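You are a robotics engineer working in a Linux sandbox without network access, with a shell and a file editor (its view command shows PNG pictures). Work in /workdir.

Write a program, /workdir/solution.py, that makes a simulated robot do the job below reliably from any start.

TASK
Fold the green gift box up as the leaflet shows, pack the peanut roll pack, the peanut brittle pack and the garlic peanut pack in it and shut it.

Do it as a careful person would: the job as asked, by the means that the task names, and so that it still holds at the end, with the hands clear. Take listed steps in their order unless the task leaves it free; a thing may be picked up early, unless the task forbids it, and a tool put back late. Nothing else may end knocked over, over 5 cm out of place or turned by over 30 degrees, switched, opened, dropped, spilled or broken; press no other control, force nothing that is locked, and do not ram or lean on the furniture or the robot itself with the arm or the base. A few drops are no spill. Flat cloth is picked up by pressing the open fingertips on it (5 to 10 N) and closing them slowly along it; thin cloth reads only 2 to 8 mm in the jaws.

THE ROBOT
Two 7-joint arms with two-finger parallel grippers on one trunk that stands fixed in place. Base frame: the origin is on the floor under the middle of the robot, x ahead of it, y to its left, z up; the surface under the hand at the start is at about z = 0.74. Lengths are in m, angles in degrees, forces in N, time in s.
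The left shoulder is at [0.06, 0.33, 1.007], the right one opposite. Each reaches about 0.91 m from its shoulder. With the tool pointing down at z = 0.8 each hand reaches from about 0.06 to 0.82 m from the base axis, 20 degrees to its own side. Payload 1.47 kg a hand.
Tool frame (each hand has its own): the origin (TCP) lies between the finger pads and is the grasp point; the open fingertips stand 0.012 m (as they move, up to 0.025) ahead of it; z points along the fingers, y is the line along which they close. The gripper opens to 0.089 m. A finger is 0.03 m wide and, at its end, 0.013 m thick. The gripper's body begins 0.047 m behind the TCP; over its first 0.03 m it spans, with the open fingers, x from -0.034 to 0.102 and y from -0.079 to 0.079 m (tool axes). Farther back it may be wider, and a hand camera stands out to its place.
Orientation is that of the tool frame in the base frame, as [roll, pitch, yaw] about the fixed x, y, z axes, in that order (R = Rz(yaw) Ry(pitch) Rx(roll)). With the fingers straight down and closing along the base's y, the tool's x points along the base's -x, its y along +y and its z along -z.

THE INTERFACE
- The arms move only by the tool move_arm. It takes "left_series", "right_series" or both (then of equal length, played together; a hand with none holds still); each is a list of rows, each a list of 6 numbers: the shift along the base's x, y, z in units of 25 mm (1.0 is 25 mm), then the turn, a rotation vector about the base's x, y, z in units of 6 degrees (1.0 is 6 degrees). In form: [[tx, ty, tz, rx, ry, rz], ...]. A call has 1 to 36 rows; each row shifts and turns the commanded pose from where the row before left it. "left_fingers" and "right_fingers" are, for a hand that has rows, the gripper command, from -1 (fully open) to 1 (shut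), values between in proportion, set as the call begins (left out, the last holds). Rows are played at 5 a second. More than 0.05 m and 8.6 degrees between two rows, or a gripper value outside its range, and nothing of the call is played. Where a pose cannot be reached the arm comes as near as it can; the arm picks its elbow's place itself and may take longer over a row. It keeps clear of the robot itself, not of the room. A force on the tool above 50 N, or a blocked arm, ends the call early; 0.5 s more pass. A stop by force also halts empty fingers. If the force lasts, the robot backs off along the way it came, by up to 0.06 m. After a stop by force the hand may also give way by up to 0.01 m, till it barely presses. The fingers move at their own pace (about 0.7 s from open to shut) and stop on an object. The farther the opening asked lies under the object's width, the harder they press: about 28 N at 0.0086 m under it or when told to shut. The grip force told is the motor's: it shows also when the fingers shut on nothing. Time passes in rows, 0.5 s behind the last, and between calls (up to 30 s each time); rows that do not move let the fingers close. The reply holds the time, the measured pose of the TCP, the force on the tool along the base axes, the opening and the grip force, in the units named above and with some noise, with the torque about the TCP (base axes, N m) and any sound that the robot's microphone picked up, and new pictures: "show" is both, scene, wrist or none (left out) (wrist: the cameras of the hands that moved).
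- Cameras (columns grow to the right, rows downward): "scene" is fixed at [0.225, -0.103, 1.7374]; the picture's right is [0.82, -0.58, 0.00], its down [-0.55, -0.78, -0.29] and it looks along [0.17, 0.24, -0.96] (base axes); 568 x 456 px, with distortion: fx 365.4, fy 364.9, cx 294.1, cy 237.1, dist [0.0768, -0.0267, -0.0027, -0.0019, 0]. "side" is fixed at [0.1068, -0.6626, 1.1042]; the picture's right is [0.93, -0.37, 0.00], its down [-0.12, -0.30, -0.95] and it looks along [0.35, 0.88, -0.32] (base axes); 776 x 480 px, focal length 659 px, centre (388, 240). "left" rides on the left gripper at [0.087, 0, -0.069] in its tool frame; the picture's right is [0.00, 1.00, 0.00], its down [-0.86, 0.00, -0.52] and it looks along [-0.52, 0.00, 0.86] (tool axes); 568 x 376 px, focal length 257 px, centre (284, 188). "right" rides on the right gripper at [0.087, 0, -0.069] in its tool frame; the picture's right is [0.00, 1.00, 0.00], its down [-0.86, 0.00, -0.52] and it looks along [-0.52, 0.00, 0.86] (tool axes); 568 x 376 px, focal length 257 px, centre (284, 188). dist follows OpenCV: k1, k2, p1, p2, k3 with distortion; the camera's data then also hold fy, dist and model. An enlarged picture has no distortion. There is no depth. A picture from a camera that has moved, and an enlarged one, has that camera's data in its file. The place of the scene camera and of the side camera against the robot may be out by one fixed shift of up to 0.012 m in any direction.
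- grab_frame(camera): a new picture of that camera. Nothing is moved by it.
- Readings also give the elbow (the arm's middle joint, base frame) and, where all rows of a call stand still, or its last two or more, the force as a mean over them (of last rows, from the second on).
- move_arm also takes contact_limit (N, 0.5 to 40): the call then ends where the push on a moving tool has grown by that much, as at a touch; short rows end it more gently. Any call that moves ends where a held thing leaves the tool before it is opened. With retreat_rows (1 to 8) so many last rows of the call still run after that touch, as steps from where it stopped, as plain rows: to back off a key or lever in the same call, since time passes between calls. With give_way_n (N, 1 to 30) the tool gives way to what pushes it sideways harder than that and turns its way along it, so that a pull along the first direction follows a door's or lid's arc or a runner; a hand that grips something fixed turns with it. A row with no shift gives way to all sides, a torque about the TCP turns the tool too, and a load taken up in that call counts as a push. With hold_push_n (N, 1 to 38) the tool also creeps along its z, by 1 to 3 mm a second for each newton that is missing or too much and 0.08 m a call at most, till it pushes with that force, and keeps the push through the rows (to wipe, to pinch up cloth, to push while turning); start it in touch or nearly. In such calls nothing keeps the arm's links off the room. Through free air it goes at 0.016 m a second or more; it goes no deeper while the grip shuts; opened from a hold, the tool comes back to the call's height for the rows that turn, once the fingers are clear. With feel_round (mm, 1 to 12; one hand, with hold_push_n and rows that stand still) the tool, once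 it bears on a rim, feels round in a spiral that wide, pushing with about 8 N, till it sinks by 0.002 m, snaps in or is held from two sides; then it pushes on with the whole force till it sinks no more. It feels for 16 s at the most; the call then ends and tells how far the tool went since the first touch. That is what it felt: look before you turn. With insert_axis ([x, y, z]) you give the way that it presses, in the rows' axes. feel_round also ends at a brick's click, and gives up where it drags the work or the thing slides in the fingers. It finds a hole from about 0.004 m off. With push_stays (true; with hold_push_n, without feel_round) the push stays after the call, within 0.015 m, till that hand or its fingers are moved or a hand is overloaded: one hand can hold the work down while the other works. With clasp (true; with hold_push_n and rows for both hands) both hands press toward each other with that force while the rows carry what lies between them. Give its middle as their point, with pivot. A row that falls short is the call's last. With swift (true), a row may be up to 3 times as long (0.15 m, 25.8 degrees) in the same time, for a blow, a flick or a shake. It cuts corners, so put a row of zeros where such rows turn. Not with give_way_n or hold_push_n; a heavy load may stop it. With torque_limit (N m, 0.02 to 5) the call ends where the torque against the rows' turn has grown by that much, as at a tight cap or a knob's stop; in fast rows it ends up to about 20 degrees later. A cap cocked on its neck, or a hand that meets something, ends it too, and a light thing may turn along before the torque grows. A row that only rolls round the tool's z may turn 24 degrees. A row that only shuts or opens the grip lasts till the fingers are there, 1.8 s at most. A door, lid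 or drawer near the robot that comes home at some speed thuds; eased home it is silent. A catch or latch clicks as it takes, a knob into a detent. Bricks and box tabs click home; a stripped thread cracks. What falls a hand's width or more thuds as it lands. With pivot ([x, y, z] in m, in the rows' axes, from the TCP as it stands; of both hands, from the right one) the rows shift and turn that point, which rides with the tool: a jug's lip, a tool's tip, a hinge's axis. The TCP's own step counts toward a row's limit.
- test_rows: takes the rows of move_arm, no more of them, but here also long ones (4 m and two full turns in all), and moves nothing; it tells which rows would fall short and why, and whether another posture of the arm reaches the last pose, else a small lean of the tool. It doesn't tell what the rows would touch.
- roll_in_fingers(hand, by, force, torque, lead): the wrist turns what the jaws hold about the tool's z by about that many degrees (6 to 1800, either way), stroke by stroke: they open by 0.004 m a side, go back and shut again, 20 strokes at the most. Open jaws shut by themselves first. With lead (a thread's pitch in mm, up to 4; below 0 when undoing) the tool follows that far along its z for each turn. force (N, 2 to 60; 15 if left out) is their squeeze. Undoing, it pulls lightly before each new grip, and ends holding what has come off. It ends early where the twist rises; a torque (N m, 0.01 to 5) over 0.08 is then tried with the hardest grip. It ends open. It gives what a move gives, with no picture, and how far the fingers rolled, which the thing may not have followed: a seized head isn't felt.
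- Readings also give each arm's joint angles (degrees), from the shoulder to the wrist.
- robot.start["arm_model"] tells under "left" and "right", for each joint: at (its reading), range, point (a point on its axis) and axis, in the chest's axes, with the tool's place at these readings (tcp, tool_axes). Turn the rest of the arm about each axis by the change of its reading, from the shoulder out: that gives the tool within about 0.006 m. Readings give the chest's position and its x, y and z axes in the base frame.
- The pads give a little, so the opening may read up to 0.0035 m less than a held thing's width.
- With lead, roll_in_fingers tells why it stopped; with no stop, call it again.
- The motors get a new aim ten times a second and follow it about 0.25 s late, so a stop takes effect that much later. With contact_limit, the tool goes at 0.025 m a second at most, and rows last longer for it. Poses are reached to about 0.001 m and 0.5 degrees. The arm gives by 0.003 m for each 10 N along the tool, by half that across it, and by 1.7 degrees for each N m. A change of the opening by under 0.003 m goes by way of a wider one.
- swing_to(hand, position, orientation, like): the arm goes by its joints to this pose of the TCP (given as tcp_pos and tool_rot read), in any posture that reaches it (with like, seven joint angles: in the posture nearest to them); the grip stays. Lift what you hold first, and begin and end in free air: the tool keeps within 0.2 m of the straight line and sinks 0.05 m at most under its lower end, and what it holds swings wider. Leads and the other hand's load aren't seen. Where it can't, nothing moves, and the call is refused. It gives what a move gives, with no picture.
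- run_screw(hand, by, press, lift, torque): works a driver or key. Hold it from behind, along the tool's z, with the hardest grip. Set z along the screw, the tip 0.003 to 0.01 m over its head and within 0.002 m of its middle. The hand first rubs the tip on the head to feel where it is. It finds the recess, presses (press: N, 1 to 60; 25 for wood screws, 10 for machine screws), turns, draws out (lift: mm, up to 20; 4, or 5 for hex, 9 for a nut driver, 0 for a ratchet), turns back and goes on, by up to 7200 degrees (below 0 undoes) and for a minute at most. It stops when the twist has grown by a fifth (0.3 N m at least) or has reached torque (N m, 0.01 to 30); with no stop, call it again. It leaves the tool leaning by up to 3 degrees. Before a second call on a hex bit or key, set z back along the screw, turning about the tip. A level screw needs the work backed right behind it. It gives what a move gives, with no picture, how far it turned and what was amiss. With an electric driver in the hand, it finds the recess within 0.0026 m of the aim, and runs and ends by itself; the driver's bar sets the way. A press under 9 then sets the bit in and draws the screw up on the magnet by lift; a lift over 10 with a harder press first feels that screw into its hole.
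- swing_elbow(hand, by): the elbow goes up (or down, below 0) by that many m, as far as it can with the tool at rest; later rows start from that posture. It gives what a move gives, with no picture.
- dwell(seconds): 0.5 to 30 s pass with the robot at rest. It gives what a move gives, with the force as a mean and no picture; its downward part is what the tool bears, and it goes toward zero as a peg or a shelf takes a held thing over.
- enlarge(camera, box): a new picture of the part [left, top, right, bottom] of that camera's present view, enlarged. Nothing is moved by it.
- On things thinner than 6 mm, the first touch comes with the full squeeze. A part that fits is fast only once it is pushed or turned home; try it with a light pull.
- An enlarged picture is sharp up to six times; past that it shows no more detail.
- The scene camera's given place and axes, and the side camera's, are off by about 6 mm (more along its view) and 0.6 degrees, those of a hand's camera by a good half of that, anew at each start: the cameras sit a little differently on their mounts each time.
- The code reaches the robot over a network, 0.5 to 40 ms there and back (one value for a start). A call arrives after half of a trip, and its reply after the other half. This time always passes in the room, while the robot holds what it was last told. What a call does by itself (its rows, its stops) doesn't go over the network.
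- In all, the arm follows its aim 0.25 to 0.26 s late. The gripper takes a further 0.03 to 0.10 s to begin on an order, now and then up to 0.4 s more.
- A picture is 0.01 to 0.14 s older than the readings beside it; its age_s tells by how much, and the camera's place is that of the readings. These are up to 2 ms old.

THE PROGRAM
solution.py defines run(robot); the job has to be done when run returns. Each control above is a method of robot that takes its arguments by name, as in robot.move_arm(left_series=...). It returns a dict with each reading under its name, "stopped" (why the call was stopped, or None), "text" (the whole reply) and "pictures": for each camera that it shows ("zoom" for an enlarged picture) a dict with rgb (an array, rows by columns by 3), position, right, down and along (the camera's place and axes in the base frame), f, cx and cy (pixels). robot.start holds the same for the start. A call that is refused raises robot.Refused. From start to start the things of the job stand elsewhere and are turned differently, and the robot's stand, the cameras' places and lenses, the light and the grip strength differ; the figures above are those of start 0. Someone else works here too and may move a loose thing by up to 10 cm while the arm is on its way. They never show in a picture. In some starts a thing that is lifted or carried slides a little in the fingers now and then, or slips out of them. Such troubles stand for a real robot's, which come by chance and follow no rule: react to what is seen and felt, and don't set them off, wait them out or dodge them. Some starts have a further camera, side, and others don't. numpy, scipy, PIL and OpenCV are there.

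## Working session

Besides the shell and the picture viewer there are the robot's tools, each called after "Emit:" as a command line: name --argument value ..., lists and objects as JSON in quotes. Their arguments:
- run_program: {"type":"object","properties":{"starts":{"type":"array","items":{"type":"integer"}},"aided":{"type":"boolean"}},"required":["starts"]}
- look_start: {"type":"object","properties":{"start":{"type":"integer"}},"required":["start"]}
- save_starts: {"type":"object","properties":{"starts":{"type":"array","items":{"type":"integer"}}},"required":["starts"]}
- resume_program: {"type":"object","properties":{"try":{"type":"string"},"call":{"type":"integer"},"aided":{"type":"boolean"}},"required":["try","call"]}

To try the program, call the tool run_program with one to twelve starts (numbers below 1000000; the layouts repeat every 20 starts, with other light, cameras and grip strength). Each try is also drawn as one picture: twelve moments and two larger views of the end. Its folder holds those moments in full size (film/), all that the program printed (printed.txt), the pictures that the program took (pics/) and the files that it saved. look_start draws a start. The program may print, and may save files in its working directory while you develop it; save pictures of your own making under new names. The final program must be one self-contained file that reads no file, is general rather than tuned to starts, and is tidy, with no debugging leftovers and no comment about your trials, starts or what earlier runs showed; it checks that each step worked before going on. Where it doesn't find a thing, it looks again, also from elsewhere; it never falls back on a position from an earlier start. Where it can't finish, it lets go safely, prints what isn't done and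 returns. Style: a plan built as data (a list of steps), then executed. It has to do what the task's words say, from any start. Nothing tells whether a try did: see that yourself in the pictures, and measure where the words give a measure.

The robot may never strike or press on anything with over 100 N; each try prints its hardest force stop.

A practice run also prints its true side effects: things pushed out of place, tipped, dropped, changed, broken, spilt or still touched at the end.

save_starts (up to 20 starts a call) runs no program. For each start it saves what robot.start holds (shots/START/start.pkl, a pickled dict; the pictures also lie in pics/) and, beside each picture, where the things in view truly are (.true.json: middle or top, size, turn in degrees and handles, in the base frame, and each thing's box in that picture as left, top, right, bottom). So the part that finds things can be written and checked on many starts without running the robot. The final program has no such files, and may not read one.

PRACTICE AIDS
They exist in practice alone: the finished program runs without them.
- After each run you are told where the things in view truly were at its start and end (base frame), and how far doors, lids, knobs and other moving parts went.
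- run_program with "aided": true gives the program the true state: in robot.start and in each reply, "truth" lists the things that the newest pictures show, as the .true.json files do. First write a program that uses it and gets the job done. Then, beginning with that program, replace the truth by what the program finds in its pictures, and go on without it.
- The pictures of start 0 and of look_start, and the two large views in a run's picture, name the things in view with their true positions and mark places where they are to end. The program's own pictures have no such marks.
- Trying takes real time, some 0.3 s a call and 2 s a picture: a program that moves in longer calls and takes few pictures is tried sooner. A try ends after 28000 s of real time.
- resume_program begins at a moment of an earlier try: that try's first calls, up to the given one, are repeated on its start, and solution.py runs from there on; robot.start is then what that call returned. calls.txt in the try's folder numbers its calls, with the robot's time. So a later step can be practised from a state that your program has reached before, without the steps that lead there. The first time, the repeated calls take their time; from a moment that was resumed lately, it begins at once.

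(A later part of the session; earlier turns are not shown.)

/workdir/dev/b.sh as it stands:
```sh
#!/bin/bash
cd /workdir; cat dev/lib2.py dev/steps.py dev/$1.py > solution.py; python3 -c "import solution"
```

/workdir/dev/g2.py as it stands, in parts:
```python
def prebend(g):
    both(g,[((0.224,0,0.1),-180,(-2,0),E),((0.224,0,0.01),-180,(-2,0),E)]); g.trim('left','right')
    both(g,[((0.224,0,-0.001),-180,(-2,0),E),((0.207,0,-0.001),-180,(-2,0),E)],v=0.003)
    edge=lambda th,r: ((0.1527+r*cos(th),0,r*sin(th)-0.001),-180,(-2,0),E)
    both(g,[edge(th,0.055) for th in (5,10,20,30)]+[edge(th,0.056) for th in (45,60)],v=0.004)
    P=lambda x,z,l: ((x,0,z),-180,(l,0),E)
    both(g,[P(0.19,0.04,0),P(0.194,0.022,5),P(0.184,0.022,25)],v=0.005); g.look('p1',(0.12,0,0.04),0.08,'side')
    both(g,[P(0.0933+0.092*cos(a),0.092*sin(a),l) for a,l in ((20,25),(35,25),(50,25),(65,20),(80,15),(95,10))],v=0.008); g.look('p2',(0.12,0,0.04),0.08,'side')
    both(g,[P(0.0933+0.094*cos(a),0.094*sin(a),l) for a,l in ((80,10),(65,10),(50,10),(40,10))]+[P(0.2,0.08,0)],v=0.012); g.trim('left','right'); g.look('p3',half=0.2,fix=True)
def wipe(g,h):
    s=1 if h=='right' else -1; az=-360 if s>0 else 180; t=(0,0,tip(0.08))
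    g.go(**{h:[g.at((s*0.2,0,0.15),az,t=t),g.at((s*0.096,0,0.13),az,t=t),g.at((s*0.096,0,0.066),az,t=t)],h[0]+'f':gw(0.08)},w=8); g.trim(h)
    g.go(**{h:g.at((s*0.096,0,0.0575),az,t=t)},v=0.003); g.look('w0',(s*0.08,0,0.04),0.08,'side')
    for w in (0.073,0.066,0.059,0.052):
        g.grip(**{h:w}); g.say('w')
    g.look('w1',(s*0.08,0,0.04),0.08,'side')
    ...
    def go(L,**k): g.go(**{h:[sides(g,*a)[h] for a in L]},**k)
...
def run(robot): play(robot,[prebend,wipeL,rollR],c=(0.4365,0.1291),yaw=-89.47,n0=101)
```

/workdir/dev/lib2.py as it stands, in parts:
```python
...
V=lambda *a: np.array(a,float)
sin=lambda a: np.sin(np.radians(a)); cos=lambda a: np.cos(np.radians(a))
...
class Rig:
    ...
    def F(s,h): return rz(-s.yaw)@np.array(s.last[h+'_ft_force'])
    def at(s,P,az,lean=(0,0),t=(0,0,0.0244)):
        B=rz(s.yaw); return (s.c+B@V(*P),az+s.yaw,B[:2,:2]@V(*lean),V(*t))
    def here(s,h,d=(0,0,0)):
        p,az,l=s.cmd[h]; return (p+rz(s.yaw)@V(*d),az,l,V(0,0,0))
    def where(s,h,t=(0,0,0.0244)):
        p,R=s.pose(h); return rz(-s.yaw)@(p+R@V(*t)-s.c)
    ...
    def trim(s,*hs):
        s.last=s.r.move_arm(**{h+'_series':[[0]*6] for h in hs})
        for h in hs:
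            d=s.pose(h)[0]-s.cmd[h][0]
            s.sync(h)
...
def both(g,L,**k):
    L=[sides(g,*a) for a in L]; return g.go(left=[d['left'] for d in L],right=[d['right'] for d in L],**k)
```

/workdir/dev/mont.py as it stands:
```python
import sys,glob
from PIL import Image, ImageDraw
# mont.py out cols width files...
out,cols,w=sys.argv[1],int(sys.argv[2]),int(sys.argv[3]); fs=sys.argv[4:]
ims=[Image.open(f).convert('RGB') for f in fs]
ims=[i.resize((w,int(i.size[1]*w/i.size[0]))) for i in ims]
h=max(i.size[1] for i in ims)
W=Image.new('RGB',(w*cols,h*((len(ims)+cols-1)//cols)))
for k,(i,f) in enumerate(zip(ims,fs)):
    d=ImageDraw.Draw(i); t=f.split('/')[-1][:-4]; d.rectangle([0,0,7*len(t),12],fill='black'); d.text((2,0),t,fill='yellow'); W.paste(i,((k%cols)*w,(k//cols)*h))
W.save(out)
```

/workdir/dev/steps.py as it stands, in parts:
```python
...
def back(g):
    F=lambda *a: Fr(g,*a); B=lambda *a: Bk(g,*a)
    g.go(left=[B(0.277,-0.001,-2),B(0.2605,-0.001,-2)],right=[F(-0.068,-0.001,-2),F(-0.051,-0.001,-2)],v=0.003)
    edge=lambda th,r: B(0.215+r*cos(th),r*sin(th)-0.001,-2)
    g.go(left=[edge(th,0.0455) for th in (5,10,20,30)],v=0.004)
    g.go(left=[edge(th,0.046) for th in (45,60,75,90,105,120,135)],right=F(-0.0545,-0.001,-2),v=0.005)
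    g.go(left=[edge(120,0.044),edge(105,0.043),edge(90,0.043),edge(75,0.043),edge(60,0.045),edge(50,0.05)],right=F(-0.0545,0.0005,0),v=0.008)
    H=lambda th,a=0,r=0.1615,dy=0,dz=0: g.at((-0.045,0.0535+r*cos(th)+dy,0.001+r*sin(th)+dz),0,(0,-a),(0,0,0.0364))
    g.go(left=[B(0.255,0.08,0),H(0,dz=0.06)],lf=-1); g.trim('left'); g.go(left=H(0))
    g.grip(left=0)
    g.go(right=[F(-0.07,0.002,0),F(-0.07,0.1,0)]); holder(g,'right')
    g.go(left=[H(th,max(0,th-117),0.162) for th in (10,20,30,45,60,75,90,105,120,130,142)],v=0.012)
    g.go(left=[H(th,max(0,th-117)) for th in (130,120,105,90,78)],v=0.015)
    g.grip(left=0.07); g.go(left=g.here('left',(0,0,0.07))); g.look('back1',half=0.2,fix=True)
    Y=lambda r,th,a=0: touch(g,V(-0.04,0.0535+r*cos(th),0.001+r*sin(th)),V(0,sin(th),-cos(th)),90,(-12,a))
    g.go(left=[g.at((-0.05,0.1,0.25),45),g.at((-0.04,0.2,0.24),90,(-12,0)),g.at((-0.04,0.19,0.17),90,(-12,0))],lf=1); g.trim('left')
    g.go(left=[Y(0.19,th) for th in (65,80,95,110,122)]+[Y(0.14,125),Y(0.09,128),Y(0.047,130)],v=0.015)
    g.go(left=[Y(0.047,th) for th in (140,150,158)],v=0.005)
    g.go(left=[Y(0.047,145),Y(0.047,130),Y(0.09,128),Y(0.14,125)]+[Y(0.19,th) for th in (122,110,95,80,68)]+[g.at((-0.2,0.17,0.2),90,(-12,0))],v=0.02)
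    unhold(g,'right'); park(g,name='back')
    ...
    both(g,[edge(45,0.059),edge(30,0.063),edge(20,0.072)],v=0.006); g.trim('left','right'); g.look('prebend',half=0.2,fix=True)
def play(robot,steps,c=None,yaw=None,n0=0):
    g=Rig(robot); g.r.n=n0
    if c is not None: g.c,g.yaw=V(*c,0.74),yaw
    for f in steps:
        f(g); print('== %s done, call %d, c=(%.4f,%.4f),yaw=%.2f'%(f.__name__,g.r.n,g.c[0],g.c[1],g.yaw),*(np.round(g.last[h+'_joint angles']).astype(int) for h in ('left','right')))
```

```bash
cd /workdir; paste <(head -60 runs/028_start5/calls.txt) <(head -60 runs/027_start5/calls.txt) | awk '{printf "%s %s %s %s | ", $1,$2,$6,substr($4,1,4)} NR%6==0{print ""}'; ls runs/028_start5/film runs/028_start5/pics | head -40 | tr '\n' ' '
```

```text
1 3.7 3.7 swin | 2 7.8 7.8 swin | 3 11.3 11.3 move | 4 12.0 12.0 move | 5 14.4 14.4 move | 6 18.1 18.1 move | 
7 19.8 19.8 move | 8 22.0 22.0 move | 9 22.7 22.7 move | 10 22.7 22.7 enla | 11 22.9 22.9 enla | 12 27.3 27.3 move | 
13 28.0 28.0 move | 14 30.6 30.5 move | 15 33.1 33.0 move | 16 35.5 35.4 move | 17 37.6 37.5 move | 18 42.3 42.2 move | 
19 43.8 43.8 move | 20 46.8 46.7 move | 21 48.4 48.2 move | 22 49.1 48.9 move | 23 49.1 48.9 enla | 24 52.2 52.0 move | 
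25 53.9 53.7 move | 26 58.6 58.4 move | 27 61.5 61.3 move | 28 64.9 64.8 move | 29 65.6 65.5 move | 30 66.7 66.7 move | 
31 68.0 68.0 move | 32 69.5 69.5 move | 33 77.3 77.2 move | 34 78.3 78.3 move | 35 79.1 79.0 move | 36 80.4 80.8 move | 
37 88.1 88.6 move | 38 89.2 89.7 move | 39 92.6 93.0 move | 40 93.9 94.4 move | 41 95.0 95.7 move | 42 95.0 95.7 enla | 
43 99.1 99.7 move | 44 99.8 100.4 move | 45 106.1 106.8 move | 46 108.2 108.9 move | 47 115.4 116.0 move | 48 116.5 117.3 move | 
49 117.2 118.0 move | 50 118.0 118.7 move | 51 119.4 120.0 move | 52 126.1 126.8 move | 53 126.8 127.5 move | 54 126.8 127.5 enla | 
55 127.0 127.7 enla | 56 130.0 130.8 move | 57 130.7 131.5 move | 58 132.3 133.5 move | 59 135.4 136.6 move | 60 136.1 137.3 move | 
runs/028_start5/film: 00_0s.png 01_20s.png 02_42s.png 03_54s.png 04_77s.png 05_99s.png 06_126s.png 07_153s.png 08_181s.png 09_205s.png 10_235s.png 11_270s.png  runs/028_start5/pics: 127_zoom.json 127_zoom.png 134_side.json 134_side.png 135_zoom.json 135_zoom.png 136_zoom.json 136_zoom.png 137_left.json 137_left.png 138_right.json 138_right.png 141_zoom.json 141_zoom.png 142_zoom.json 142_zoom.png 143_left.json 143_left.png 144_right.json 144_right.png 147_scene.json 147_scene.png 148_zoom.json 148_zoom.png 149_zoom.json 
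```

```bash
cd /workdir/runs/028_start5/film; python3 ../../../dev/mont.py /workdir/v/m.png 3 460 02_42s.png 03_54s.png 04_77s.png 05_99s.png 06_126s.png 07_153s.png
```

```text
(no output)
```

View /workdir/v/m.png

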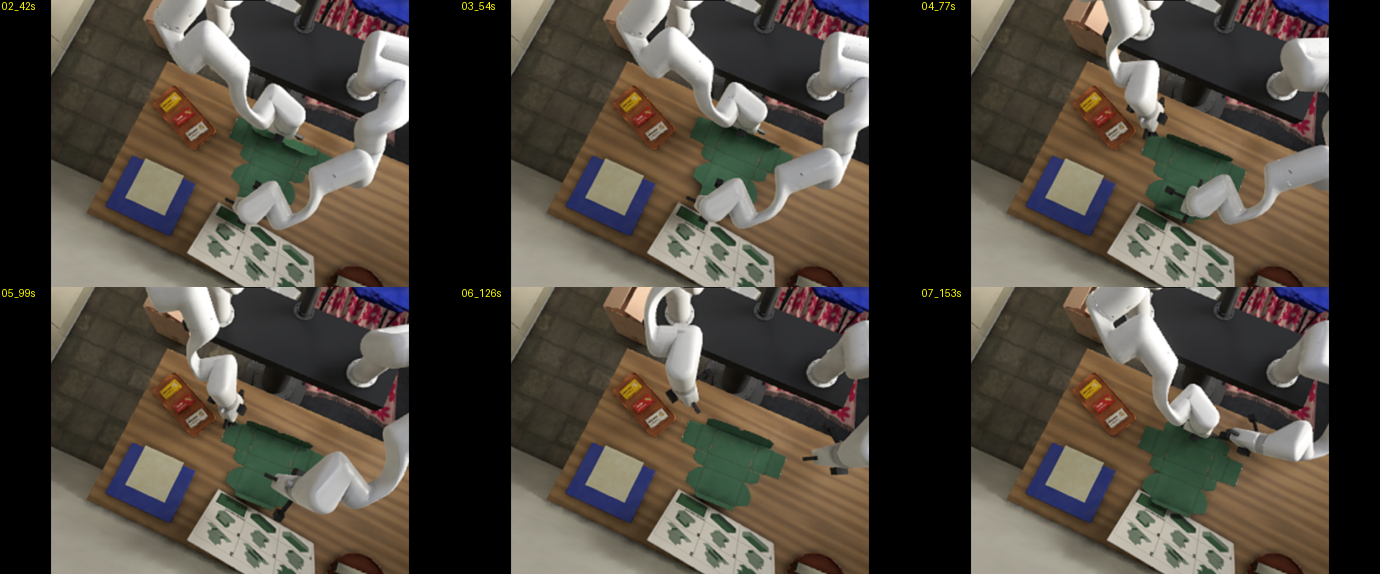

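```bash
cd /workdir/runs/028_start5/film; python3 - <<'E'
from PIL import Image
L=[Image.open(f).crop((230,150,500,410)).resize((460,443),Image.LANCZOS) for f in ('03_54s.png','04_77s.png','06_126s.png')]
o=Image.new('RGB',(1380,443))
for i,m in enumerate(L): o.paste(m,(460*i,0))
o.save('/workdir/v/m.png')
E
cat ../pics/127_zoom.json | cut -c1-300; ls ../pics | grep -c true
```

```text
{"position": [0.6672, 0.0148, 1.8163], "right": [-0.4127, 0.9109, 0.0], "down": [0.9009, 0.4082, -0.1473], "along": [-0.1342, -0.0608, -0.9891], "f": 4740.0, "cx": -596.5, "cy": 261.1, "age_s": 0.042}
0
```

View /workdir/v/m.png

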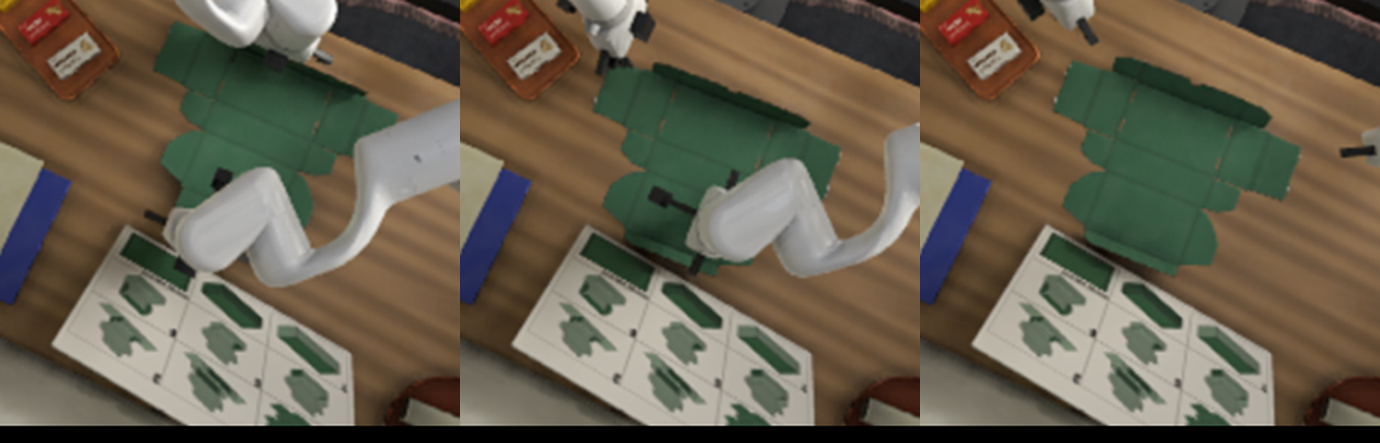

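```bash
cd /workdir; python3 - <<'E'
import json,glob
for i in range(20):
    T={}
    for f in sorted(glob.glob('shots/%d/pics/*.true.json'%i)):
        for t in json.load(open(f))['things']: T[t['name']]=t
    def s(n):
        t=T.get(n); return '(%.2f %5.2f %4.0f)'%(*t['centre'][:2],t['yaw']) if t else '        -        '
    print('%2d'%i,'box',s('green gift box'),'tray',s('snack tray'),'leaf',s('gift box leaflet'),'board',s('blue pastry board'),[k for k in T if 'gift' not in k and 'pea' not in k and k not in('snack tray','blue pastry board','large pastry sheet')],len(glob.glob('shots/%d/pics/*side.png'%i)))
E
```

```text
 0 box (0.47  0.22   19) tray (0.42 -0.13 -164) leaf         -         board         -         [] 1
 1 box (0.33  0.21 -109) tray (0.38 -0.18  -23) leaf         -         board         -         [] 1
 2 box (0.41  0.30  -94) tray (0.49 -0.10  134) leaf         -         board         -         [] 1
 3 box (0.40  0.20  -76) tray (0.41 -0.23   50) leaf         -         board         -         [] 1
 4 box (0.46  0.09 -110) tray         -         leaf         -         board         -         [] 1
 5 box (0.47  0.12  -73) tray (0.49 -0.29  -24) leaf         -         board         -         [] 1
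 6 box (0.43  0.17  -49) tray (0.41 -0.18 -150) leaf         -         board         -         [] 1
 7 box (0.41  0.18  -23) tray (0.41 -0.17  -44) leaf         -         board         -         [] 1
 8 box (0.56  0.14  -26) tray (0.57 -0.32  150) leaf         -         board         -         [] 1
 9 box (0.54  0.12  -52) tray         -         leaf         -         board         -         [] 1
10 box (0.40  0.12  -27) tray (0.45 -0.22 -127) leaf         -         board         -         [] 1
11 box (0.38  0.04  -56) tray (0.50 -0.29  100) leaf         -         board         -         [] 1
12 box (0.44  0.21   27) tray (0.45 -0.17  127) leaf         -         board (0.73 -0.17  -90) [] 1
13 box (0.38 -0.01 -121) tray         -         leaf         -         board         -         [] 1
14 box (0.39  0.30  -46) tray (0.43 -0.14  -28) leaf         -         board         -         [] 1
15 box (0.42  0.14  -35) tray (0.49 -0.33  120) leaf         -         board         -         [] 1
16 box (0.37  0.06  -79) tray         -         leaf         -         board         -         [] 1
17 box (0.36  0.29  -78) tray (0.46 -0.08   -5) leaf         -         board         -         [] 1
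18 box (0.44  0.18 -114) tray         -         leaf         -         board         -         [] 1
19 box (0.45  0.22  -35) tray (0.48 -0.10  -19) leaf         -         board         -         [] 1
```

```bash
cd /workdir; python3 - <<'E'
s=open('dev/steps.py').read()
a=s.index("    g.go(left=[edge(th,0.046) for th in (45,60,75,90,105,120,135)]"); b=s.index("    H=lambda th,a=0,r=0.1615")
s=s[:a]+'''    g.go(left=[edge(th,0.047) for th in (40,50,60)],right=F(-0.053,-0.001,-2),v=0.004)
    g.go(left=[edge(45,0.051),edge(30,0.055),edge(20,0.06)],right=F(-0.0545,-0.001,-2),v=0.006)
    arc=lambda th,a,r=0.04: B(0.215+r*cos(th)+0.001*sin(th),r*sin(th)-0.001*cos(th),a)
    g.go(left=[B(0.27,0.009,10)]+[arc(th,8) for th in (25,45,60,75,90,105,120,132)],v=0.008)
    g.go(left=[arc(th,5) for th in (105,80,60)],right=F(-0.0545,0.0005,0),v=0.012)
'''+s[b:]
g2=open('dev/g2.py').read()
a=s.index('def prebend'); b=s.index('def play')
s=s[:a]+g2[:g2.index('def wipe(')]+s[b:]
open('dev/steps.py','w').write(s)
g2=g2[g2.index('def wipe('):g2.index('def run')]+"def run(robot): play(robot,[carry,front,back,earsL,earsR,prebend,wipeL,rollR])\n"
open('dev/g2.py','w').write(g2)
E
dev/b.sh g2
```

```text
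(no output)
```

Emit:
run_program --starts '[5,11,16]' --aided true

```text
start 5: the program crashed; ended at 59 s after 30 calls; force stops 0; side effects: gb front is still touched; picture: runs/029_start5/film.png
truly, at the start (base frame, m): green gift box middle [0.468, 0.118, 0.741], turned -73.0 degrees; peanut roll pack middle [0.457, -0.369, 0.754], turned -22.0 degrees; green gift box inside top [0.472, 0.119, 0.742], turned -73.0 degrees; peanut brittle pack middle [0.491, -0.294, 0.754], turned -25.0 degrees; garlic peanut pack middle [0.524, -0.219, 0.754], turned -28.0 degrees; green gift box front wall middle [0.39, 0.095, 0.741], turned to 0.0 degrees (shut 90.0, open 0.0); green gift box left outer wall middle [0.433, 0.235, 0.741], turned to -0.0 degrees (shut 90.0, open 0.0); green gift box back wall middle [0.547, 0.141, 0.741], turned to -0.0 degrees (shut 90.0, open 0.0); green gift box left front ear middle [0.358, 0.205, 0.741], turned to -0.0 degrees (shut 90.0, open 0.0); green gift box left wall top middle [0.424, 0.265, 0.741], turned to 0.0 degrees (shut 90.0, open 0.0); green gift box left back ear middle [0.512, 0.251, 0.741], turned to 0.0 degrees (shut 90.0, open 0.0); green gift box right outer wall middle [0.503, 0.001, 0.741], turned to -0.0 degrees (shut 90.0, open 0.0); green gift box right front ear middle [0.423, -0.014, 0.741], turned to -0.0 degrees (shut 90.0, open 0.0); green gift box left inner wall middle [0.416, 0.294, 0.741], turned to 0.0 degrees (shut 90.0, open 0.0); snack tray middle [0.491, -0.294, 0.746], turned -24.0 degrees; green gift box right back ear middle [0.577, 0.031, 0.741], turned to 0.0 degrees (shut 90.0, open 0.0)
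truly, at the end (base frame, m): green gift box middle [0.446, 0.122, 0.742], turned -88.0 degrees; peanut roll pack middle [0.457, -0.369, 0.754], turned -22.0 degrees; green gift box inside top [0.45, 0.122, 0.743], turned -88.0 degrees; peanut brittle pack middle [0.491, -0.294, 0.754], turned -25.0 degrees; garlic peanut pack middle [0.524, -0.219, 0.754], turned -28.0 degrees; green gift box front wall middle [0.39, 0.12, 0.771], turned to 84.0 degrees (shut 90.0, open 0.0); green gift box tuck flap middle [0.684, 0.128, 0.751], turned to 23.0 degrees (shut 90.0, open 0.0); green gift box right front ear middle [0.393, 0.006, 0.77], turned to -1.1 degrees (shut 90.0, open 0.0); green gift box right outer wall middle [0.449, 0.0, 0.742], turned to 0.0 degrees (shut 90.0, open 0.0); green gift box lid middle [0.609, 0.126, 0.741], turned to -0.0 degrees (shut 90.0, open 0.0); green gift box right lid wing middle [0.613, 0.02, 0.741], turned to 0.1 degrees (shut 90.0, open 0.0); green gift box left front ear middle [0.386, 0.234, 0.77], turned to -1.1 degrees (shut 90.0, open 0.0); green gift box right wall top middle [0.45, -0.031, 0.742], turned to 0.0 degrees (shut 90.0, open 0.0); gift box leaflet middle [0.859, 0.185, 0.873], turned -95.0 degrees; green gift box back wall middle [0.528, 0.124, 0.741], turned to 1.1 degrees (shut 90.0, open 0.0); green gift box left outer wall middle [0.442, 0.244, 0.742], turned to 0.0 degrees (shut 90.0, open 0.0)
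truly, parts that move: green gift box front wall turns from 90 (shut) to 0 (open) degrees: 0 at the start, 0 to 148.7 on the way, 84 at the end; green gift box left outer wall turns from 90 (shut) to 0 (open) degrees: -0 at the start, -0 to 0.1 on the way, 0 at the end; green gift box back wall turns from 90 (shut) to 0 (open) degrees: -0 at the start, -0 to 2.6 on the way, 1.1 at the end; green gift box left front ear turns from 90 (shut) to 0 (open) degrees: -0 at the start, -10.2 to -0 on the way, -1.1 at the end; green gift box left wall top turns from 90 (shut) to 0 (open) degrees: 0 at the start, 0 to 0 on the way, 0 at the end; green gift box left back ear turns from 90 (shut) to 0 (open) degrees: 0 at the start, 0 to 0 on the way, 0 at the end; green gift box right outer wall turns from 90 (shut) to 0 (open) degrees: -0 at the start, -0 to 0.1 on the way, 0 at the end; green gift box right front ear turns from 90 (shut) to 0 (open) degrees: -0 at the start, -10.2 to -0 on the way, -1.1 at the end
 > carry  | off 0.8 -0.2 yaw 0.0 z 0 tilt 0 | F [ 0.2 -0.1  0.5] [0.  0.2 0.2]
== carry done, call 13, c=(0.4398,0.1192),yaw=-90.00 [-103   52  111  135  -49   76 -116] [-64  37 102 127 -40  67 -91]
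 > front FW=78 | off -0.9 -0.5 yaw -0.0 z 1 tilt 1 | F [ 0.2  0.2 -1.3] [-0.9 -0.1  0.7]
== front done, call 25, c=(0.4393,0.1201),yaw=-90.04 [  -3   77   61   49  -62   77 -141] [  0  45  60 115 -49  52 -93]
   !! left hand out of reach, approached as far as the arm can: row 2 (row 2: the arm is stretched; short by 0.003 m and 3.0 degrees)
Traceback (most recent call last):
  File "solution.py", line 261, in run
    def run(robot): play(robot,[carry,front,back,earsL,earsR,prebend,wipeL,rollR])
                    ~~~~^^^^^^^^^^^^^^^^^^^^^^^^^^^^^^^^^^^^^^^^^^^^^^^^^^^^^^^^^^
  File "solution.py", line 235, in play
    f(g); print('== %s done, call %d, c=(%.4f,%.4f),yaw=%.2f'%(f.__name__,g.r.n,g.c[0],g.c[1],g.yaw),*(np.round(g.last[h+'_joint angles']).astype(int) for h in ('left','right')))
    ~^^^
  File "solution.py", line 174, in back
    g.go(left=[B(0.27,0.009,10)]+[arc(th,8) for th in (25,45,60,75,90,105,120,132)],v=0.008)
    ~~~~^^^^^^^^^^^^^^^^^^^^^^^^^^^^^^^^^^^^^^^^^^^^^^^^^^^^^^^^^^^^^^^^^^^^^^^^^^^^^^^^^^^^
  File "solution.py", line 63, in go
    if 'out of reach' in s.last['text']: raise RuntimeError('short')
                                         ^^^^^^^^^^^^^^^^^^^^^^^^^^^
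RuntimeError: short

start 11: the program crashed; ended at 16 s after 5 calls; force stops 1, the hardest at 50 N; side effects: none; picture: runs/029_start11/film.png
truly, at the start (base frame, m): green gift box middle [0.377, 0.042, 0.741], turned -56.0 degrees; peanut roll pack middle [0.581, -0.271, 0.754], turned 102.0 degrees; green gift box inside top [0.38, 0.044, 0.742], turned -56.0 degrees; peanut brittle pack middle [0.5, -0.286, 0.754], turned 99.0 degrees; garlic peanut pack middle [0.42, -0.301, 0.754], turned 96.0 degrees; snack tray middle [0.5, -0.286, 0.746], turned 100.0 degrees; green gift box back wall middle [0.445, 0.088, 0.741], turned to -0.0 degrees (shut 90.0, open 0.0); green gift box lid middle [0.512, 0.132, 0.741], turned to -0.0 degrees (shut 90.0, open 0.0); green gift box right back ear middle [0.507, -0.008, 0.741], turned to 0.0 degrees (shut 90.0, open 0.0); green gift box right lid wing middle [0.572, 0.045, 0.741], turned to 0.0 degrees (shut 90.0, open 0.0); green gift box right outer wall middle [0.444, -0.059, 0.741], turned to -0.0 degrees (shut 90.0, open 0.0); green gift box left back ear middle [0.38, 0.182, 0.741], turned to 0.0 degrees (shut 90.0, open 0.0); green gift box left lid wing middle [0.454, 0.222, 0.741], turned to 0.0 degrees (shut 90.0, open 0.0); green gift box right wall top middle [0.461, -0.085, 0.741], turned to 0.0 degrees (shut 90.0, open 0.0); green gift box tuck flap middle [0.577, 0.176, 0.741], turned to -0.0 degrees (shut 90.0, open 0.0); green gift box front wall middle [0.309, -0.003, 0.741], turned to 0.0 degrees (shut 90.0, open 0.0)
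truly, at the end (base frame, m): green gift box middle [0.377, 0.042, 0.741], turned -56.0 degrees; peanut roll pack middle [0.581, -0.271, 0.754], turned 102.0 degrees; green gift box inside top [0.38, 0.044, 0.742], turned -56.0 degrees; peanut brittle pack middle [0.5, -0.286, 0.754], turned 99.0 degrees; garlic peanut pack middle [0.42, -0.301, 0.754], turned 96.0 degrees; green gift box left inner wall middle [0.275, 0.194, 0.741], turned to -0.0 degrees (shut 90.0, open 0.0); green gift box right inner wall middle [0.478, -0.11, 0.741], turned to 0.0 degrees (shut 90.0, open 0.0); green gift box left wall top middle [0.292, 0.169, 0.741], turned to -0.0 degrees (shut 90.0, open 0.0); green gift box right wall top middle [0.461, -0.085, 0.741], turned to 0.0 degrees (shut 90.0, open 0.0); green gift box left outer wall middle [0.309, 0.144, 0.741], turned to -0.0 degrees (shut 90.0, open 0.0); green gift box right outer wall middle [0.444, -0.059, 0.741], turned to -0.0 degrees (shut 90.0, open 0.0); snack tray middle [0.5, -0.286, 0.746], turned 100.0 degrees; green gift box left back ear middle [0.38, 0.182, 0.741], turned to 0.0 degrees (shut 90.0, open 0.0); green gift box right front ear middle [0.373, -0.098, 0.741], turned to -0.0 degrees (shut 90.0, open 0.0); green gift box left front ear middle [0.246, 0.093, 0.741], turned to -0.0 degrees (shut 90.0, open 0.0); green gift box right back ear middle [0.507, -0.008, 0.741], turned to 0.0 degrees (shut 90.0, open 0.0)
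truly, parts that move: green gift box back wall turns from 90 (shut) to 0 (open) degrees: -0 at the start, -0 to -0 on the way, -0 at the end; green gift box lid turns from 90 (shut) to 0 (open) degrees: -0 at the start, -0 to -0 on the way, -0 at the end; green gift box right back ear turns from 90 (shut) to 0 (open) degrees: 0 at the start, 0 to 0 on the way, 0 at the end; green gift box right lid wing turns from 90 (shut) to 0 (open) degrees: 0 at the start, 0 to 0 on the way, 0 at the end; green gift box right outer wall turns from 90 (shut) to 0 (open) degrees: -0 at the start, -0 to -0 on the way, -0 at the end; green gift box left back ear turns from 90 (shut) to 0 (open) degrees: 0 at the start, 0 to 0 on the way, 0 at the end; green gift box left lid wing turns from 90 (shut) to 0 (open) degrees: 0 at the start, 0 to 0 on the way, 0 at the end; green gift box right wall top turns from 90 (shut) to 0 (open) degrees: 0 at the start, 0 to 0 on the way, 0 at the end
   !! stopped in row 8 (left hand): the force on the tool passed its limit at 50 N (the readings are from after the stop); the commanded pose is now the measured one
Traceback (most recent call last):
  File "solution.py", line 261, in run
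    def run(robot): play(robot,[carry,front,back,earsL,earsR,prebend,wipeL,rollR])
                    ~~~~^^^^^^^^^^^^^^^^^^^^^^^^^^^^^^^^^^^^^^^^^^^^^^^^^^^^^^^^^^
  File "solution.py", line 235, in play
    f(g); print('== %s done, call %d, c=(%.4f,%.4f),yaw=%.2f'%(f.__name__,g.r.n,g.c[0],g.c[1],g.yaw),*(np.round(g.last[h+'_joint angles']).astype(int) for h in ('left','right')))
    ~^^^
  File "solution.py", line 146, in carry
    both(g,[S(0.222,0.1),S(0.222,0.01)],lf=1,rf=1); g.trim('left','right'); both(g,[S(0.222,-0.0005),S(0.2085,-0.0005)],v=0.003)
                                                                            ~~~~^^^^^^^^^^^^^^^^^^^^^^^^^^^^^^^^^^^^^^^^^^^^^^^^
  File "solution.py", line 135, in both
    L=[sides(g,*a) for a in L]; return g.go(left=[d['left'] for d in L],right=[d['right'] for d in L],**k)
                                       ~~~~^^^^^^^^^^^^^^^^^^^^^^^^^^^^^^^^^^^^^^^^^^^^^^^^^^^^^^^^^^^^^^^
  File "solution.py", line 69, in go
    if 'contact_limit' not in kw: raise RuntimeError(s.last['stopped'])
                                  ^^^^^^^^^^^^^^^^^^^^^^^^^^^^^^^^^^^^^
RuntimeError: stopped in row 8 (left hand): the force on the tool passed its limit at 50 N (the readings are from after the stop); the commanded pose is now the measured one

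start 16: the program crashed; ended at 16 s after 6 calls; force stops 1, the hardest at 50 N; side effects: gb right inner is still touched; gb left inner is still touched; picture: runs/029_start16/film.png
truly, at the start (base frame, m): green gift box middle [0.371, 0.064, 0.741], turned -79.0 degrees; peanut roll pack middle [0.399, -0.278, 0.754], turned -94.0 degrees; green gift box inside top [0.375, 0.065, 0.742], turned -79.0 degrees; peanut brittle pack middle [0.48, -0.286, 0.754], turned -97.0 degrees; garlic peanut pack middle [0.562, -0.295, 0.754], turned -100.0 degrees; green gift box back wall middle [0.451, 0.081, 0.741], turned to -0.0 degrees (shut 90.0, open 0.0); green gift box lid middle [0.531, 0.097, 0.741], turned to -0.0 degrees (shut 90.0, open 0.0); green gift box right back ear middle [0.472, -0.032, 0.741], turned to 0.0 degrees (shut 90.0, open 0.0); green gift box right lid wing middle [0.553, -0.007, 0.741], turned to 0.0 degrees (shut 90.0, open 0.0); green gift box right outer wall middle [0.395, -0.055, 0.741], turned to -0.0 degrees (shut 90.0, open 0.0); green gift box left back ear middle [0.427, 0.192, 0.741], turned to 0.0 degrees (shut 90.0, open 0.0); green gift box right wall top middle [0.401, -0.085, 0.741], turned to 0.0 degrees (shut 90.0, open 0.0); green gift box left lid wing middle [0.511, 0.201, 0.741], turned to 0.0 degrees (shut 90.0, open 0.0); green gift box tuck flap middle [0.607, 0.112, 0.741], turned to -0.0 degrees (shut 90.0, open 0.0); green gift box front wall middle [0.291, 0.048, 0.741], turned to 0.0 degrees (shut 90.0, open 0.0); green gift box left outer wall middle [0.347, 0.184, 0.741], turned to -0.0 degrees (shut 90.0, open 0.0)
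truly, at the end (base frame, m): green gift box middle [0.381, 0.072, 0.741], turned -80.0 degrees; peanut roll pack middle [0.399, -0.278, 0.754], turned -94.0 degrees; green gift box inside top [0.385, 0.073, 0.742], turned -80.0 degrees; peanut brittle pack middle [0.48, -0.286, 0.754], turned -97.0 degrees; garlic peanut pack middle [0.562, -0.295, 0.754], turned -100.0 degrees; green gift box left inner wall middle [0.35, 0.253, 0.741], turned to 0.1 degrees (shut 90.0, open 0.0); green gift box right inner wall middle [0.413, -0.108, 0.741], turned to -0.0 degrees (shut 90.0, open 0.0); green gift box left wall top middle [0.355, 0.223, 0.741], turned to 0.0 degrees (shut 90.0, open 0.0); green gift box right wall top middle [0.408, -0.078, 0.741], turned to 0.0 degrees (shut 90.0, open 0.0); green gift box left outer wall middle [0.361, 0.192, 0.741], turned to 0.1 degrees (shut 90.0, open 0.0); green gift box right outer wall middle [0.402, -0.048, 0.741], turned to 0.0 degrees (shut 90.0, open 0.0); green gift box right front ear middle [0.322, -0.054, 0.741], turned to 0.0 degrees (shut 90.0, open 0.0); green gift box left front ear middle [0.283, 0.171, 0.741], turned to 0.0 degrees (shut 90.0, open 0.0); green gift box left back ear middle [0.441, 0.198, 0.741], turned to 0.1 degrees (shut 90.0, open 0.0); green gift box right back ear middle [0.48, -0.027, 0.741], turned to 0.0 degrees (shut 90.0, open 0.0); snack tray middle [0.48, -0.286, 0.746], turned -96.0 degrees
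truly, parts that move: green gift box back wall turns from 90 (shut) to 0 (open) degrees: -0 at the start, -0 to -0 on the way, -0 at the end; green gift box lid turns from 90 (shut) to 0 (open) degrees: -0 at the start, -0 to -0 on the way, -0 at the end; green gift box right back ear turns from 90 (shut) to 0 (open) degrees: 0 at the start, 0 to 0 on the way, 0 at the end; green gift box right lid wing turns from 90 (shut) to 0 (open) degrees: 0 at the start, 0 to 0 on the way, 0 at the end; green gift box right outer wall turns from 90 (shut) to 0 (open) degrees: -0 at the start, -0 to -0 on the way, 0 at the end; green gift box left back ear turns from 90 (shut) to 0 (open) degrees: 0 at the start, 0 to 0.1 on the way, 0.1 at the end; green gift box right wall top turns from 90 (shut) to 0 (open) degrees: 0 at the start, 0 to 0 on the way, 0 at the end; green gift box left lid wing turns from 90 (shut) to 0 (open) degrees: 0 at the start, 0 to 0 on the way, 0 at the end
   !! stopped in row 4 (left hand): the force on the tool passed its limit at 50 N (the readings are from after the stop); the commanded pose is now the measured one
Traceback (most recent call last):
  File "solution.py", line 261, in run
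    def run(robot): play(robot,[carry,front,back,earsL,earsR,prebend,wipeL,rollR])
                    ~~~~^^^^^^^^^^^^^^^^^^^^^^^^^^^^^^^^^^^^^^^^^^^^^^^^^^^^^^^^^^
  File "solution.py", line 235, in play
    f(g); print('== %s done, call %d, c=(%.4f,%.4f),yaw=%.2f'%(f.__name__,g.r.n,g.c[0],g.c[1],g.yaw),*(np.round(g.last[h+'_joint angles']).astype(int) for h in ('left','right')))
    ~^^^
  File "solution.py", line 150, in carry
    g.go(left=L,right=R,v=0.008); both(g,[S(0.222,0.002),S(0.222,0.15,0)]); park(g,name='carry')
    ~~~~^^^^^^^^^^^^^^^^^^^^^^^^
  File "solution.py", line 69, in go
    if 'contact_limit' not in kw: raise RuntimeError(s.last['stopped'])
                                  ^^^^^^^^^^^^^^^^^^^^^^^^^^^^^^^^^^^^^
RuntimeError: stopped in row 4 (left hand): the force on the tool passed its limit at 50 N (the readings are from after the stop); the commanded pose is now the measured one
```

```bash
cd /workdir/runs; ls 029_start11/film 029_start16/film | tr '\n' ' '; python3 ../dev/mont.py /workdir/v/m.png 2 640 029_start11/film/11* 029_start16/film/11*; cat 029_start16/calls.txt
```

```text
029_start11/film: 00_0s.png 01_0s.png 02_9s.png 03_9s.png 04_9s.png 05_9s.png 06_14s.png 07_14s.png 08_14s.png 09_14s.png 10_16s.png 11_16s.png  029_start16/film: 00_0s.png 01_0s.png 02_8s.png 03_8s.png 04_8s.png 05_8s.png 06_15s.png 07_15s.png 08_15s.png 09_15s.png 10_16s.png 11_16s.png 1 3.3 s swing_to
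2 8.5 s swing_to
3 11.6 s move_arm
4 12.4 s move_arm
5 14.7 s move_arm
6 16.0 s move_arm
```

View /workdir/v/m.png

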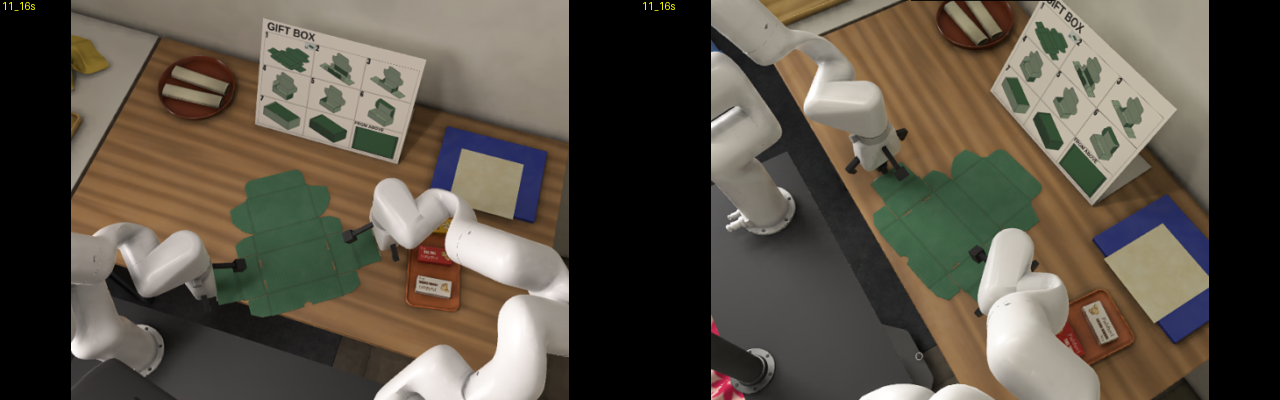

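```bash
cd /workdir; cat > dev/g3.py <<'E'
def dbg(g):
    g.c,g.yaw=V(0.377,0.042,0.74),-56.
    S=lambda x,z,a=-2: ((x,0,z),-180,(a,0),E)
    def rep(): print(np.round(g.where('left',E)*1000,1),np.round(g.F('left'),1),g.last['left_torque'],g.last['left_joint angles'],g.last['left_elbow'])
    rep()
    for x,z in ((0.222,0.004),(0.222,0.001),(0.222,-0.0005),(0.219,-0.0005),(0.216,-0.0005),(0.213,-0.0005),(0.2085,-0.0005)):
        try: both(g,[S(x,z)],v=0.003)
        finally: rep()
def run(robot): play(robot,[dbg])
E
dev/b.sh g3
```

```text
(no output)
```

Emit:
resume_program --try "029_start11" --call 4

```text
start 11: the program crashed; ended at 17 s after 2 calls; force stops 1, the hardest at 50 N; side effects: none; picture: runs/030_start11/film.png
truly, at the start (base frame, m): green gift box middle [0.377, 0.042, 0.741], turned -56.0 degrees; peanut roll pack middle [0.581, -0.271, 0.754], turned 102.0 degrees; green gift box inside top [0.38, 0.044, 0.742], turned -56.0 degrees; peanut brittle pack middle [0.5, -0.286, 0.754], turned 99.0 degrees; garlic peanut pack middle [0.42, -0.301, 0.754], turned 96.0 degrees; snack tray middle [0.5, -0.286, 0.746], turned 100.0 degrees; green gift box back wall middle [0.445, 0.088, 0.741], turned to -0.0 degrees (shut 90.0, open 0.0); green gift box lid middle [0.512, 0.132, 0.741], turned to -0.0 degrees (shut 90.0, open 0.0); green gift box right back ear middle [0.507, -0.008, 0.741], turned to 0.0 degrees (shut 90.0, open 0.0); green gift box right lid wing middle [0.572, 0.045, 0.741], turned to 0.0 degrees (shut 90.0, open 0.0); green gift box right outer wall middle [0.444, -0.059, 0.741], turned to -0.0 degrees (shut 90.0, open 0.0); green gift box left back ear middle [0.38, 0.182, 0.741], turned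 to 0.0 degrees (shut 90.0, open 0.0); green gift box left lid wing middle [0.454, 0.222, 0.741], turned to 0.0 degrees (shut 90.0, open 0.0); green gift box right wall top middle [0.461, -0.085, 0.741], turned to 0.0 degrees (shut 90.0, open 0.0); green gift box tuck flap middle [0.577, 0.176, 0.741], turned to -0.0 degrees (shut 90.0, open 0.0); green gift box front wall middle [0.309, -0.003, 0.741], turned to 0.0 degrees (shut 90.0, open 0.0)
truly, at the end (base frame, m): green gift box middle [0.377, 0.042, 0.741], turned -56.0 degrees; peanut roll pack middle [0.581, -0.271, 0.754], turned 102.0 degrees; green gift box inside top [0.38, 0.044, 0.742], turned -56.0 degrees; peanut brittle pack middle [0.5, -0.286, 0.754], turned 99.0 degrees; garlic peanut pack middle [0.42, -0.301, 0.754], turned 96.0 degrees; green gift box left inner wall middle [0.275, 0.194, 0.741], turned to -0.0 degrees (shut 90.0, open 0.0); green gift box right inner wall middle [0.478, -0.11, 0.741], turned to 0.0 degrees (shut 90.0, open 0.0); green gift box left wall top middle [0.292, 0.169, 0.741], turned to -0.0 degrees (shut 90.0, open 0.0); green gift box right wall top middle [0.461, -0.085, 0.741], turned to 0.0 degrees (shut 90.0, open 0.0); green gift box left outer wall middle [0.309, 0.144, 0.741], turned to -0.0 degrees (shut 90.0, open 0.0); green gift box right outer wall middle [0.444, -0.059, 0.741], turned to -0.0 degrees (shut 90.0, open 0.0); snack tray middle [0.5, -0.286, 0.746], turned 100.0 degrees; green gift box left back ear middle [0.38, 0.182, 0.741], turned to 0.0 degrees (shut 90.0, open 0.0); green gift box left front ear middle [0.246, 0.093, 0.741], turned to -0.0 degrees (shut 90.0, open 0.0); green gift box right back ear middle [0.507, -0.008, 0.741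], turned to 0.0 degrees (shut 90.0, open 0.0); green gift box right front ear middle [0.373, -0.098, 0.741], turned to -0.0 degrees (shut 90.0, open 0.0)
truly, parts that move: green gift box back wall turns from 90 (shut) to 0 (open) degrees: -0 at the start, -0 to -0 on the way, -0 at the end; green gift box lid turns from 90 (shut) to 0 (open) degrees: -0 at the start, -0 to -0 on the way, -0 at the end; green gift box right back ear turns from 90 (shut) to 0 (open) degrees: 0 at the start, 0 to 0 on the way, 0 at the end; green gift box right lid wing turns from 90 (shut) to 0 (open) degrees: 0 at the start, 0 to 0 on the way, 0 at the end; green gift box right outer wall turns from 90 (shut) to 0 (open) degrees: -0 at the start, -0 to -0 on the way, -0 at the end; green gift box left back ear turns from 90 (shut) to 0 (open) degrees: 0 at the start, 0 to 0 on the way, 0 at the end; green gift box left lid wing turns from 90 (shut) to 0 (open) degrees: 0 at the start, 0 to 0 on the way, 0 at the end; green gift box right wall top turns from 90 (shut) to 0 (open) degrees: 0 at the start, 0 to 0 on the way, 0 at the end
[-222.3    0.4   10.8] [0.1 0.  0.8] [0.01, -0.02, -0.01] [-137.8, 29.3, 155.9, 179.3, -24.7, 31.7, -13.7] [-0.0016, 0.4157, 1.2861]
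[-221.7    2.1    2.1] [0.6 0.7 0.2] [-0.03, -0.01, -0.03] [-137.6, 25.5, 155.2, 179.2, -25.2, 28.0, -13.1] [0.0145, 0.4018, 1.2944]
   !! stopped in row 1 (left hand): the force on the tool passed its limit at 50 N (the readings are from after the stop); the commanded pose is now the measured one
[-222.2    1.6    0.5] [-0.3  0.2  1.1] [0.03, 0.03, -0.02] [-137.4, 24.8, 155.0, 179.1, -25.2, 27.6, -13.2] [0.0158, 0.3996, 1.2953]
Traceback (most recent call last):
  File "solution.py", line 244, in run
    def run(robot): play(robot,[dbg])
                    ~~~~^^^^^^^^^^^^^
  File "solution.py", line 235, in play
    f(g); print('== %s done, call %d, c=(%.4f,%.4f),yaw=%.2f'%(f.__name__,g.r.n,g.c[0],g.c[1],g.yaw),*(np.round(g.last[h+'_joint angles']).astype(int) for h in ('left','right')))
    ~^^^
  File "solution.py", line 242, in dbg
    try: both(g,[S(x,z)],v=0.003)
         ~~~~^^^^^^^^^^^^^^^^^^^^
  File "solution.py", line 135, in both
    L=[sides(g,*a) for a in L]; return g.go(left=[d['left'] for d in L],right=[d['right'] for d in L],**k)
                                       ~~~~^^^^^^^^^^^^^^^^^^^^^^^^^^^^^^^^^^^^^^^^^^^^^^^^^^^^^^^^^^^^^^^
  File "solution.py", line 69, in go
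    if 'contact_limit' not in kw: raise RuntimeError(s.last['stopped'])
                                  ^^^^^^^^^^^^^^^^^^^^^^^^^^^^^^^^^^^^^
RuntimeError: stopped in row 1 (left hand): the force on the tool passed its limit at 50 N (the readings are from after the stop); the commanded pose is now the measured one
```

```bash
cd /workdir; cat > dev/g3.py <<'E'
def dbg(g):
    g.c,g.yaw=V(0,0,0.74),0.
    g.go(left=g.here('left',(0,0,0.05)),right=g.here('right',(0,0,0.1)))
    for x,y in ((0.29,0.36),(0.33,0.36),(0.37,0.36),(0.42,0.36),(0.55,0.36)):
        P=lambda z,dy=0: g.at((x,y+dy,z),-90,(0,-2),E)
        g.go(left=[g.here('left',(0,0,0.02)),P(0.02),P(0.004)]); g.trim('left'); o=[]
        try:
            for z,dy in ((0.002,0),(0.001,0),(0,0),(-0.001,0),(-0.002,0),(-0.001,0),(-0.001,-0.01),(-0.001,0.01)):
                g.go(left=P(z,dy),v=0.003); F=g.F('left'); o.append('%.1f:%.0f,%.0f'%(g.where('left',E)[2]*1000,F[1],F[2]))
        except RuntimeError as e: o.append('STOP')
        print(x,*o,np.round(g.last['left_joint angles']).astype(int))
    g.go(left=g.here('left',(0,0,0.05)))
def run(robot): play(robot,[dbg])
E
dev/b.sh g3
```

```text
(no output)
```

Emit:
resume_program --try "029_start11" --call 4

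```text
start 11: the program ran to its end; ended at 68 s after 52 calls; force stops 0; side effects: none; picture: runs/031_start11/film.png
truly, at the start (base frame, m): green gift box middle [0.377, 0.042, 0.741], turned -56.0 degrees; peanut roll pack middle [0.581, -0.271, 0.754], turned 102.0 degrees; green gift box inside top [0.38, 0.044, 0.742], turned -56.0 degrees; peanut brittle pack middle [0.5, -0.286, 0.754], turned 99.0 degrees; garlic peanut pack middle [0.42, -0.301, 0.754], turned 96.0 degrees; snack tray middle [0.5, -0.286, 0.746], turned 100.0 degrees; green gift box back wall middle [0.445, 0.088, 0.741], turned to -0.0 degrees (shut 90.0, open 0.0); green gift box lid middle [0.512, 0.132, 0.741], turned to -0.0 degrees (shut 90.0, open 0.0); green gift box right back ear middle [0.507, -0.008, 0.741], turned to 0.0 degrees (shut 90.0, open 0.0); green gift box right lid wing middle [0.572, 0.045, 0.741], turned to 0.0 degrees (shut 90.0, open 0.0); green gift box right outer wall middle [0.444, -0.059, 0.741], turned to -0.0 degrees (shut 90.0, open 0.0); green gift box left back ear middle [0.38, 0.182, 0.741], turned to 0.0 degrees (shut 90.0, open 0.0); green gift box left lid wing middle [0.454, 0.222, 0.741], turned to 0.0 degrees (shut 90.0, open 0.0); green gift box right wall top middle [0.461, -0.085, 0.741], turned to 0.0 degrees (shut 90.0, open 0.0); green gift box tuck flap middle [0.577, 0.176, 0.741], turned to -0.0 degrees (shut 90.0, open 0.0); green gift box front wall middle [0.309, -0.003, 0.741], turned to 0.0 degrees (shut 90.0, open 0.0)
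truly, at the end (base frame, m): green gift box middle [0.377, 0.042, 0.741], turned -56.0 degrees; peanut roll pack middle [0.581, -0.271, 0.754], turned 102.0 degrees; green gift box inside top [0.38, 0.044, 0.742], turned -56.0 degrees; peanut brittle pack middle [0.5, -0.286, 0.754], turned 99.0 degrees; garlic peanut pack middle [0.42, -0.301, 0.754], turned 96.0 degrees; green gift box right inner wall middle [0.478, -0.11, 0.741], turned to 0.0 degrees (shut 90.0, open 0.0); green gift box right wall top middle [0.461, -0.085, 0.741], turned to 0.0 degrees (shut 90.0, open 0.0); green gift box right outer wall middle [0.444, -0.059, 0.741], turned to -0.0 degrees (shut 90.0, open 0.0); snack tray middle [0.5, -0.286, 0.746], turned 100.0 degrees; green gift box right front ear middle [0.373, -0.098, 0.741], turned to -0.0 degrees (shut 90.0, open 0.0); green gift box right back ear middle [0.507, -0.008, 0.741], turned to 0.0 degrees (shut 90.0, open 0.0); green gift box left lid wing middle [0.454, 0.222, 0.741], turned to 0.0 degrees (shut 90.0, open 0.0); green gift box tuck flap middle [0.577, 0.176, 0.741], turned to -0.0 degrees (shut 90.0, open 0.0); finished pastry roll middle [0.764, 0.49, 0.754], turned -87.0 degrees; green gift box right lid wing middle [0.572, 0.045, 0.741], turned to 0.0 degrees (shut 90.0, open 0.0); green gift box lid middle [0.512, 0.132, 0.741], turned to -0.0 degrees (shut 90.0, open 0.0)
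truly, parts that move: green gift box back wall turns from 90 (shut) to 0 (open) degrees: -0 at the start, -0 to -0 on the way, -0 at the end; green gift box lid turns from 90 (shut) to 0 (open) degrees: -0 at the start, -0 to -0 on the way, -0 at the end; green gift box right back ear turns from 90 (shut) to 0 (open) degrees: 0 at the start, 0 to 0 on the way, 0 at the end; green gift box right lid wing turns from 90 (shut) to 0 (open) degrees: 0 at the start, 0 to 0 on the way, 0 at the end; green gift box right outer wall turns from 90 (shut) to 0 (open) degrees: -0 at the start, -0 to -0 on the way, -0 at the end; green gift box left back ear turns from 90 (shut) to 0 (open) degrees: 0 at the start, 0 to 0 on the way, 0 at the end; green gift box left lid wing turns from 90 (shut) to 0 (open) degrees: 0 at the start, 0 to 0 on the way, 0 at the end; green gift box right wall top turns from 90 (shut) to 0 (open) degrees: 0 at the start, 0 to 0 on the way, 0 at the end
0.29 1.5:0,-0 0.7:0,0 0.1:-1,0 -0.0:1,7 0.0:1,9 0.0:-3,6 0.0:1,0 -0.1:-4,7 [-165   20  143  175  -34   24  -80]
0.33 2.4:1,0 1.5:0,-1 0.7:-1,-0 0.1:1,2 -0.0:0,3 -0.0:1,1 -0.0:2,2 -0.1:-1,3 [-147   13  130  167  -30   23  -79]
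0.37 2.1:-1,0 1.2:-1,1 0.4:-0,-0 0.0:-0,3 0.0:0,3 0.0:-0,1 -0.3:1,0 0.4:1,0 [-133    4  121  160  -14   22  -88]
0.42 2.2:-0,-0 1.4:-0,-1 1.4:0,0 0.2:-0,1 -0.2:0,2 -0.1:0,1 0.6:1,0 -0.2:-1,2 [-136   -9  130  150   12   24 -106]
0.55 1.4:0,-0 0.3:0,-0 -0.1:1,2 -0.2:-1,5 -0.2:-2,6 -0.2:1,4 -0.0:3,5 -0.1:-2,3 [-147  -30  142  122   28   37 -115]
== dbg done, call 52, c=(0.0000,0.0000),yaw=0.00 [-142  -24  135  122   22   42 -111] [-48  31  77 121 -39  58 -74]
```

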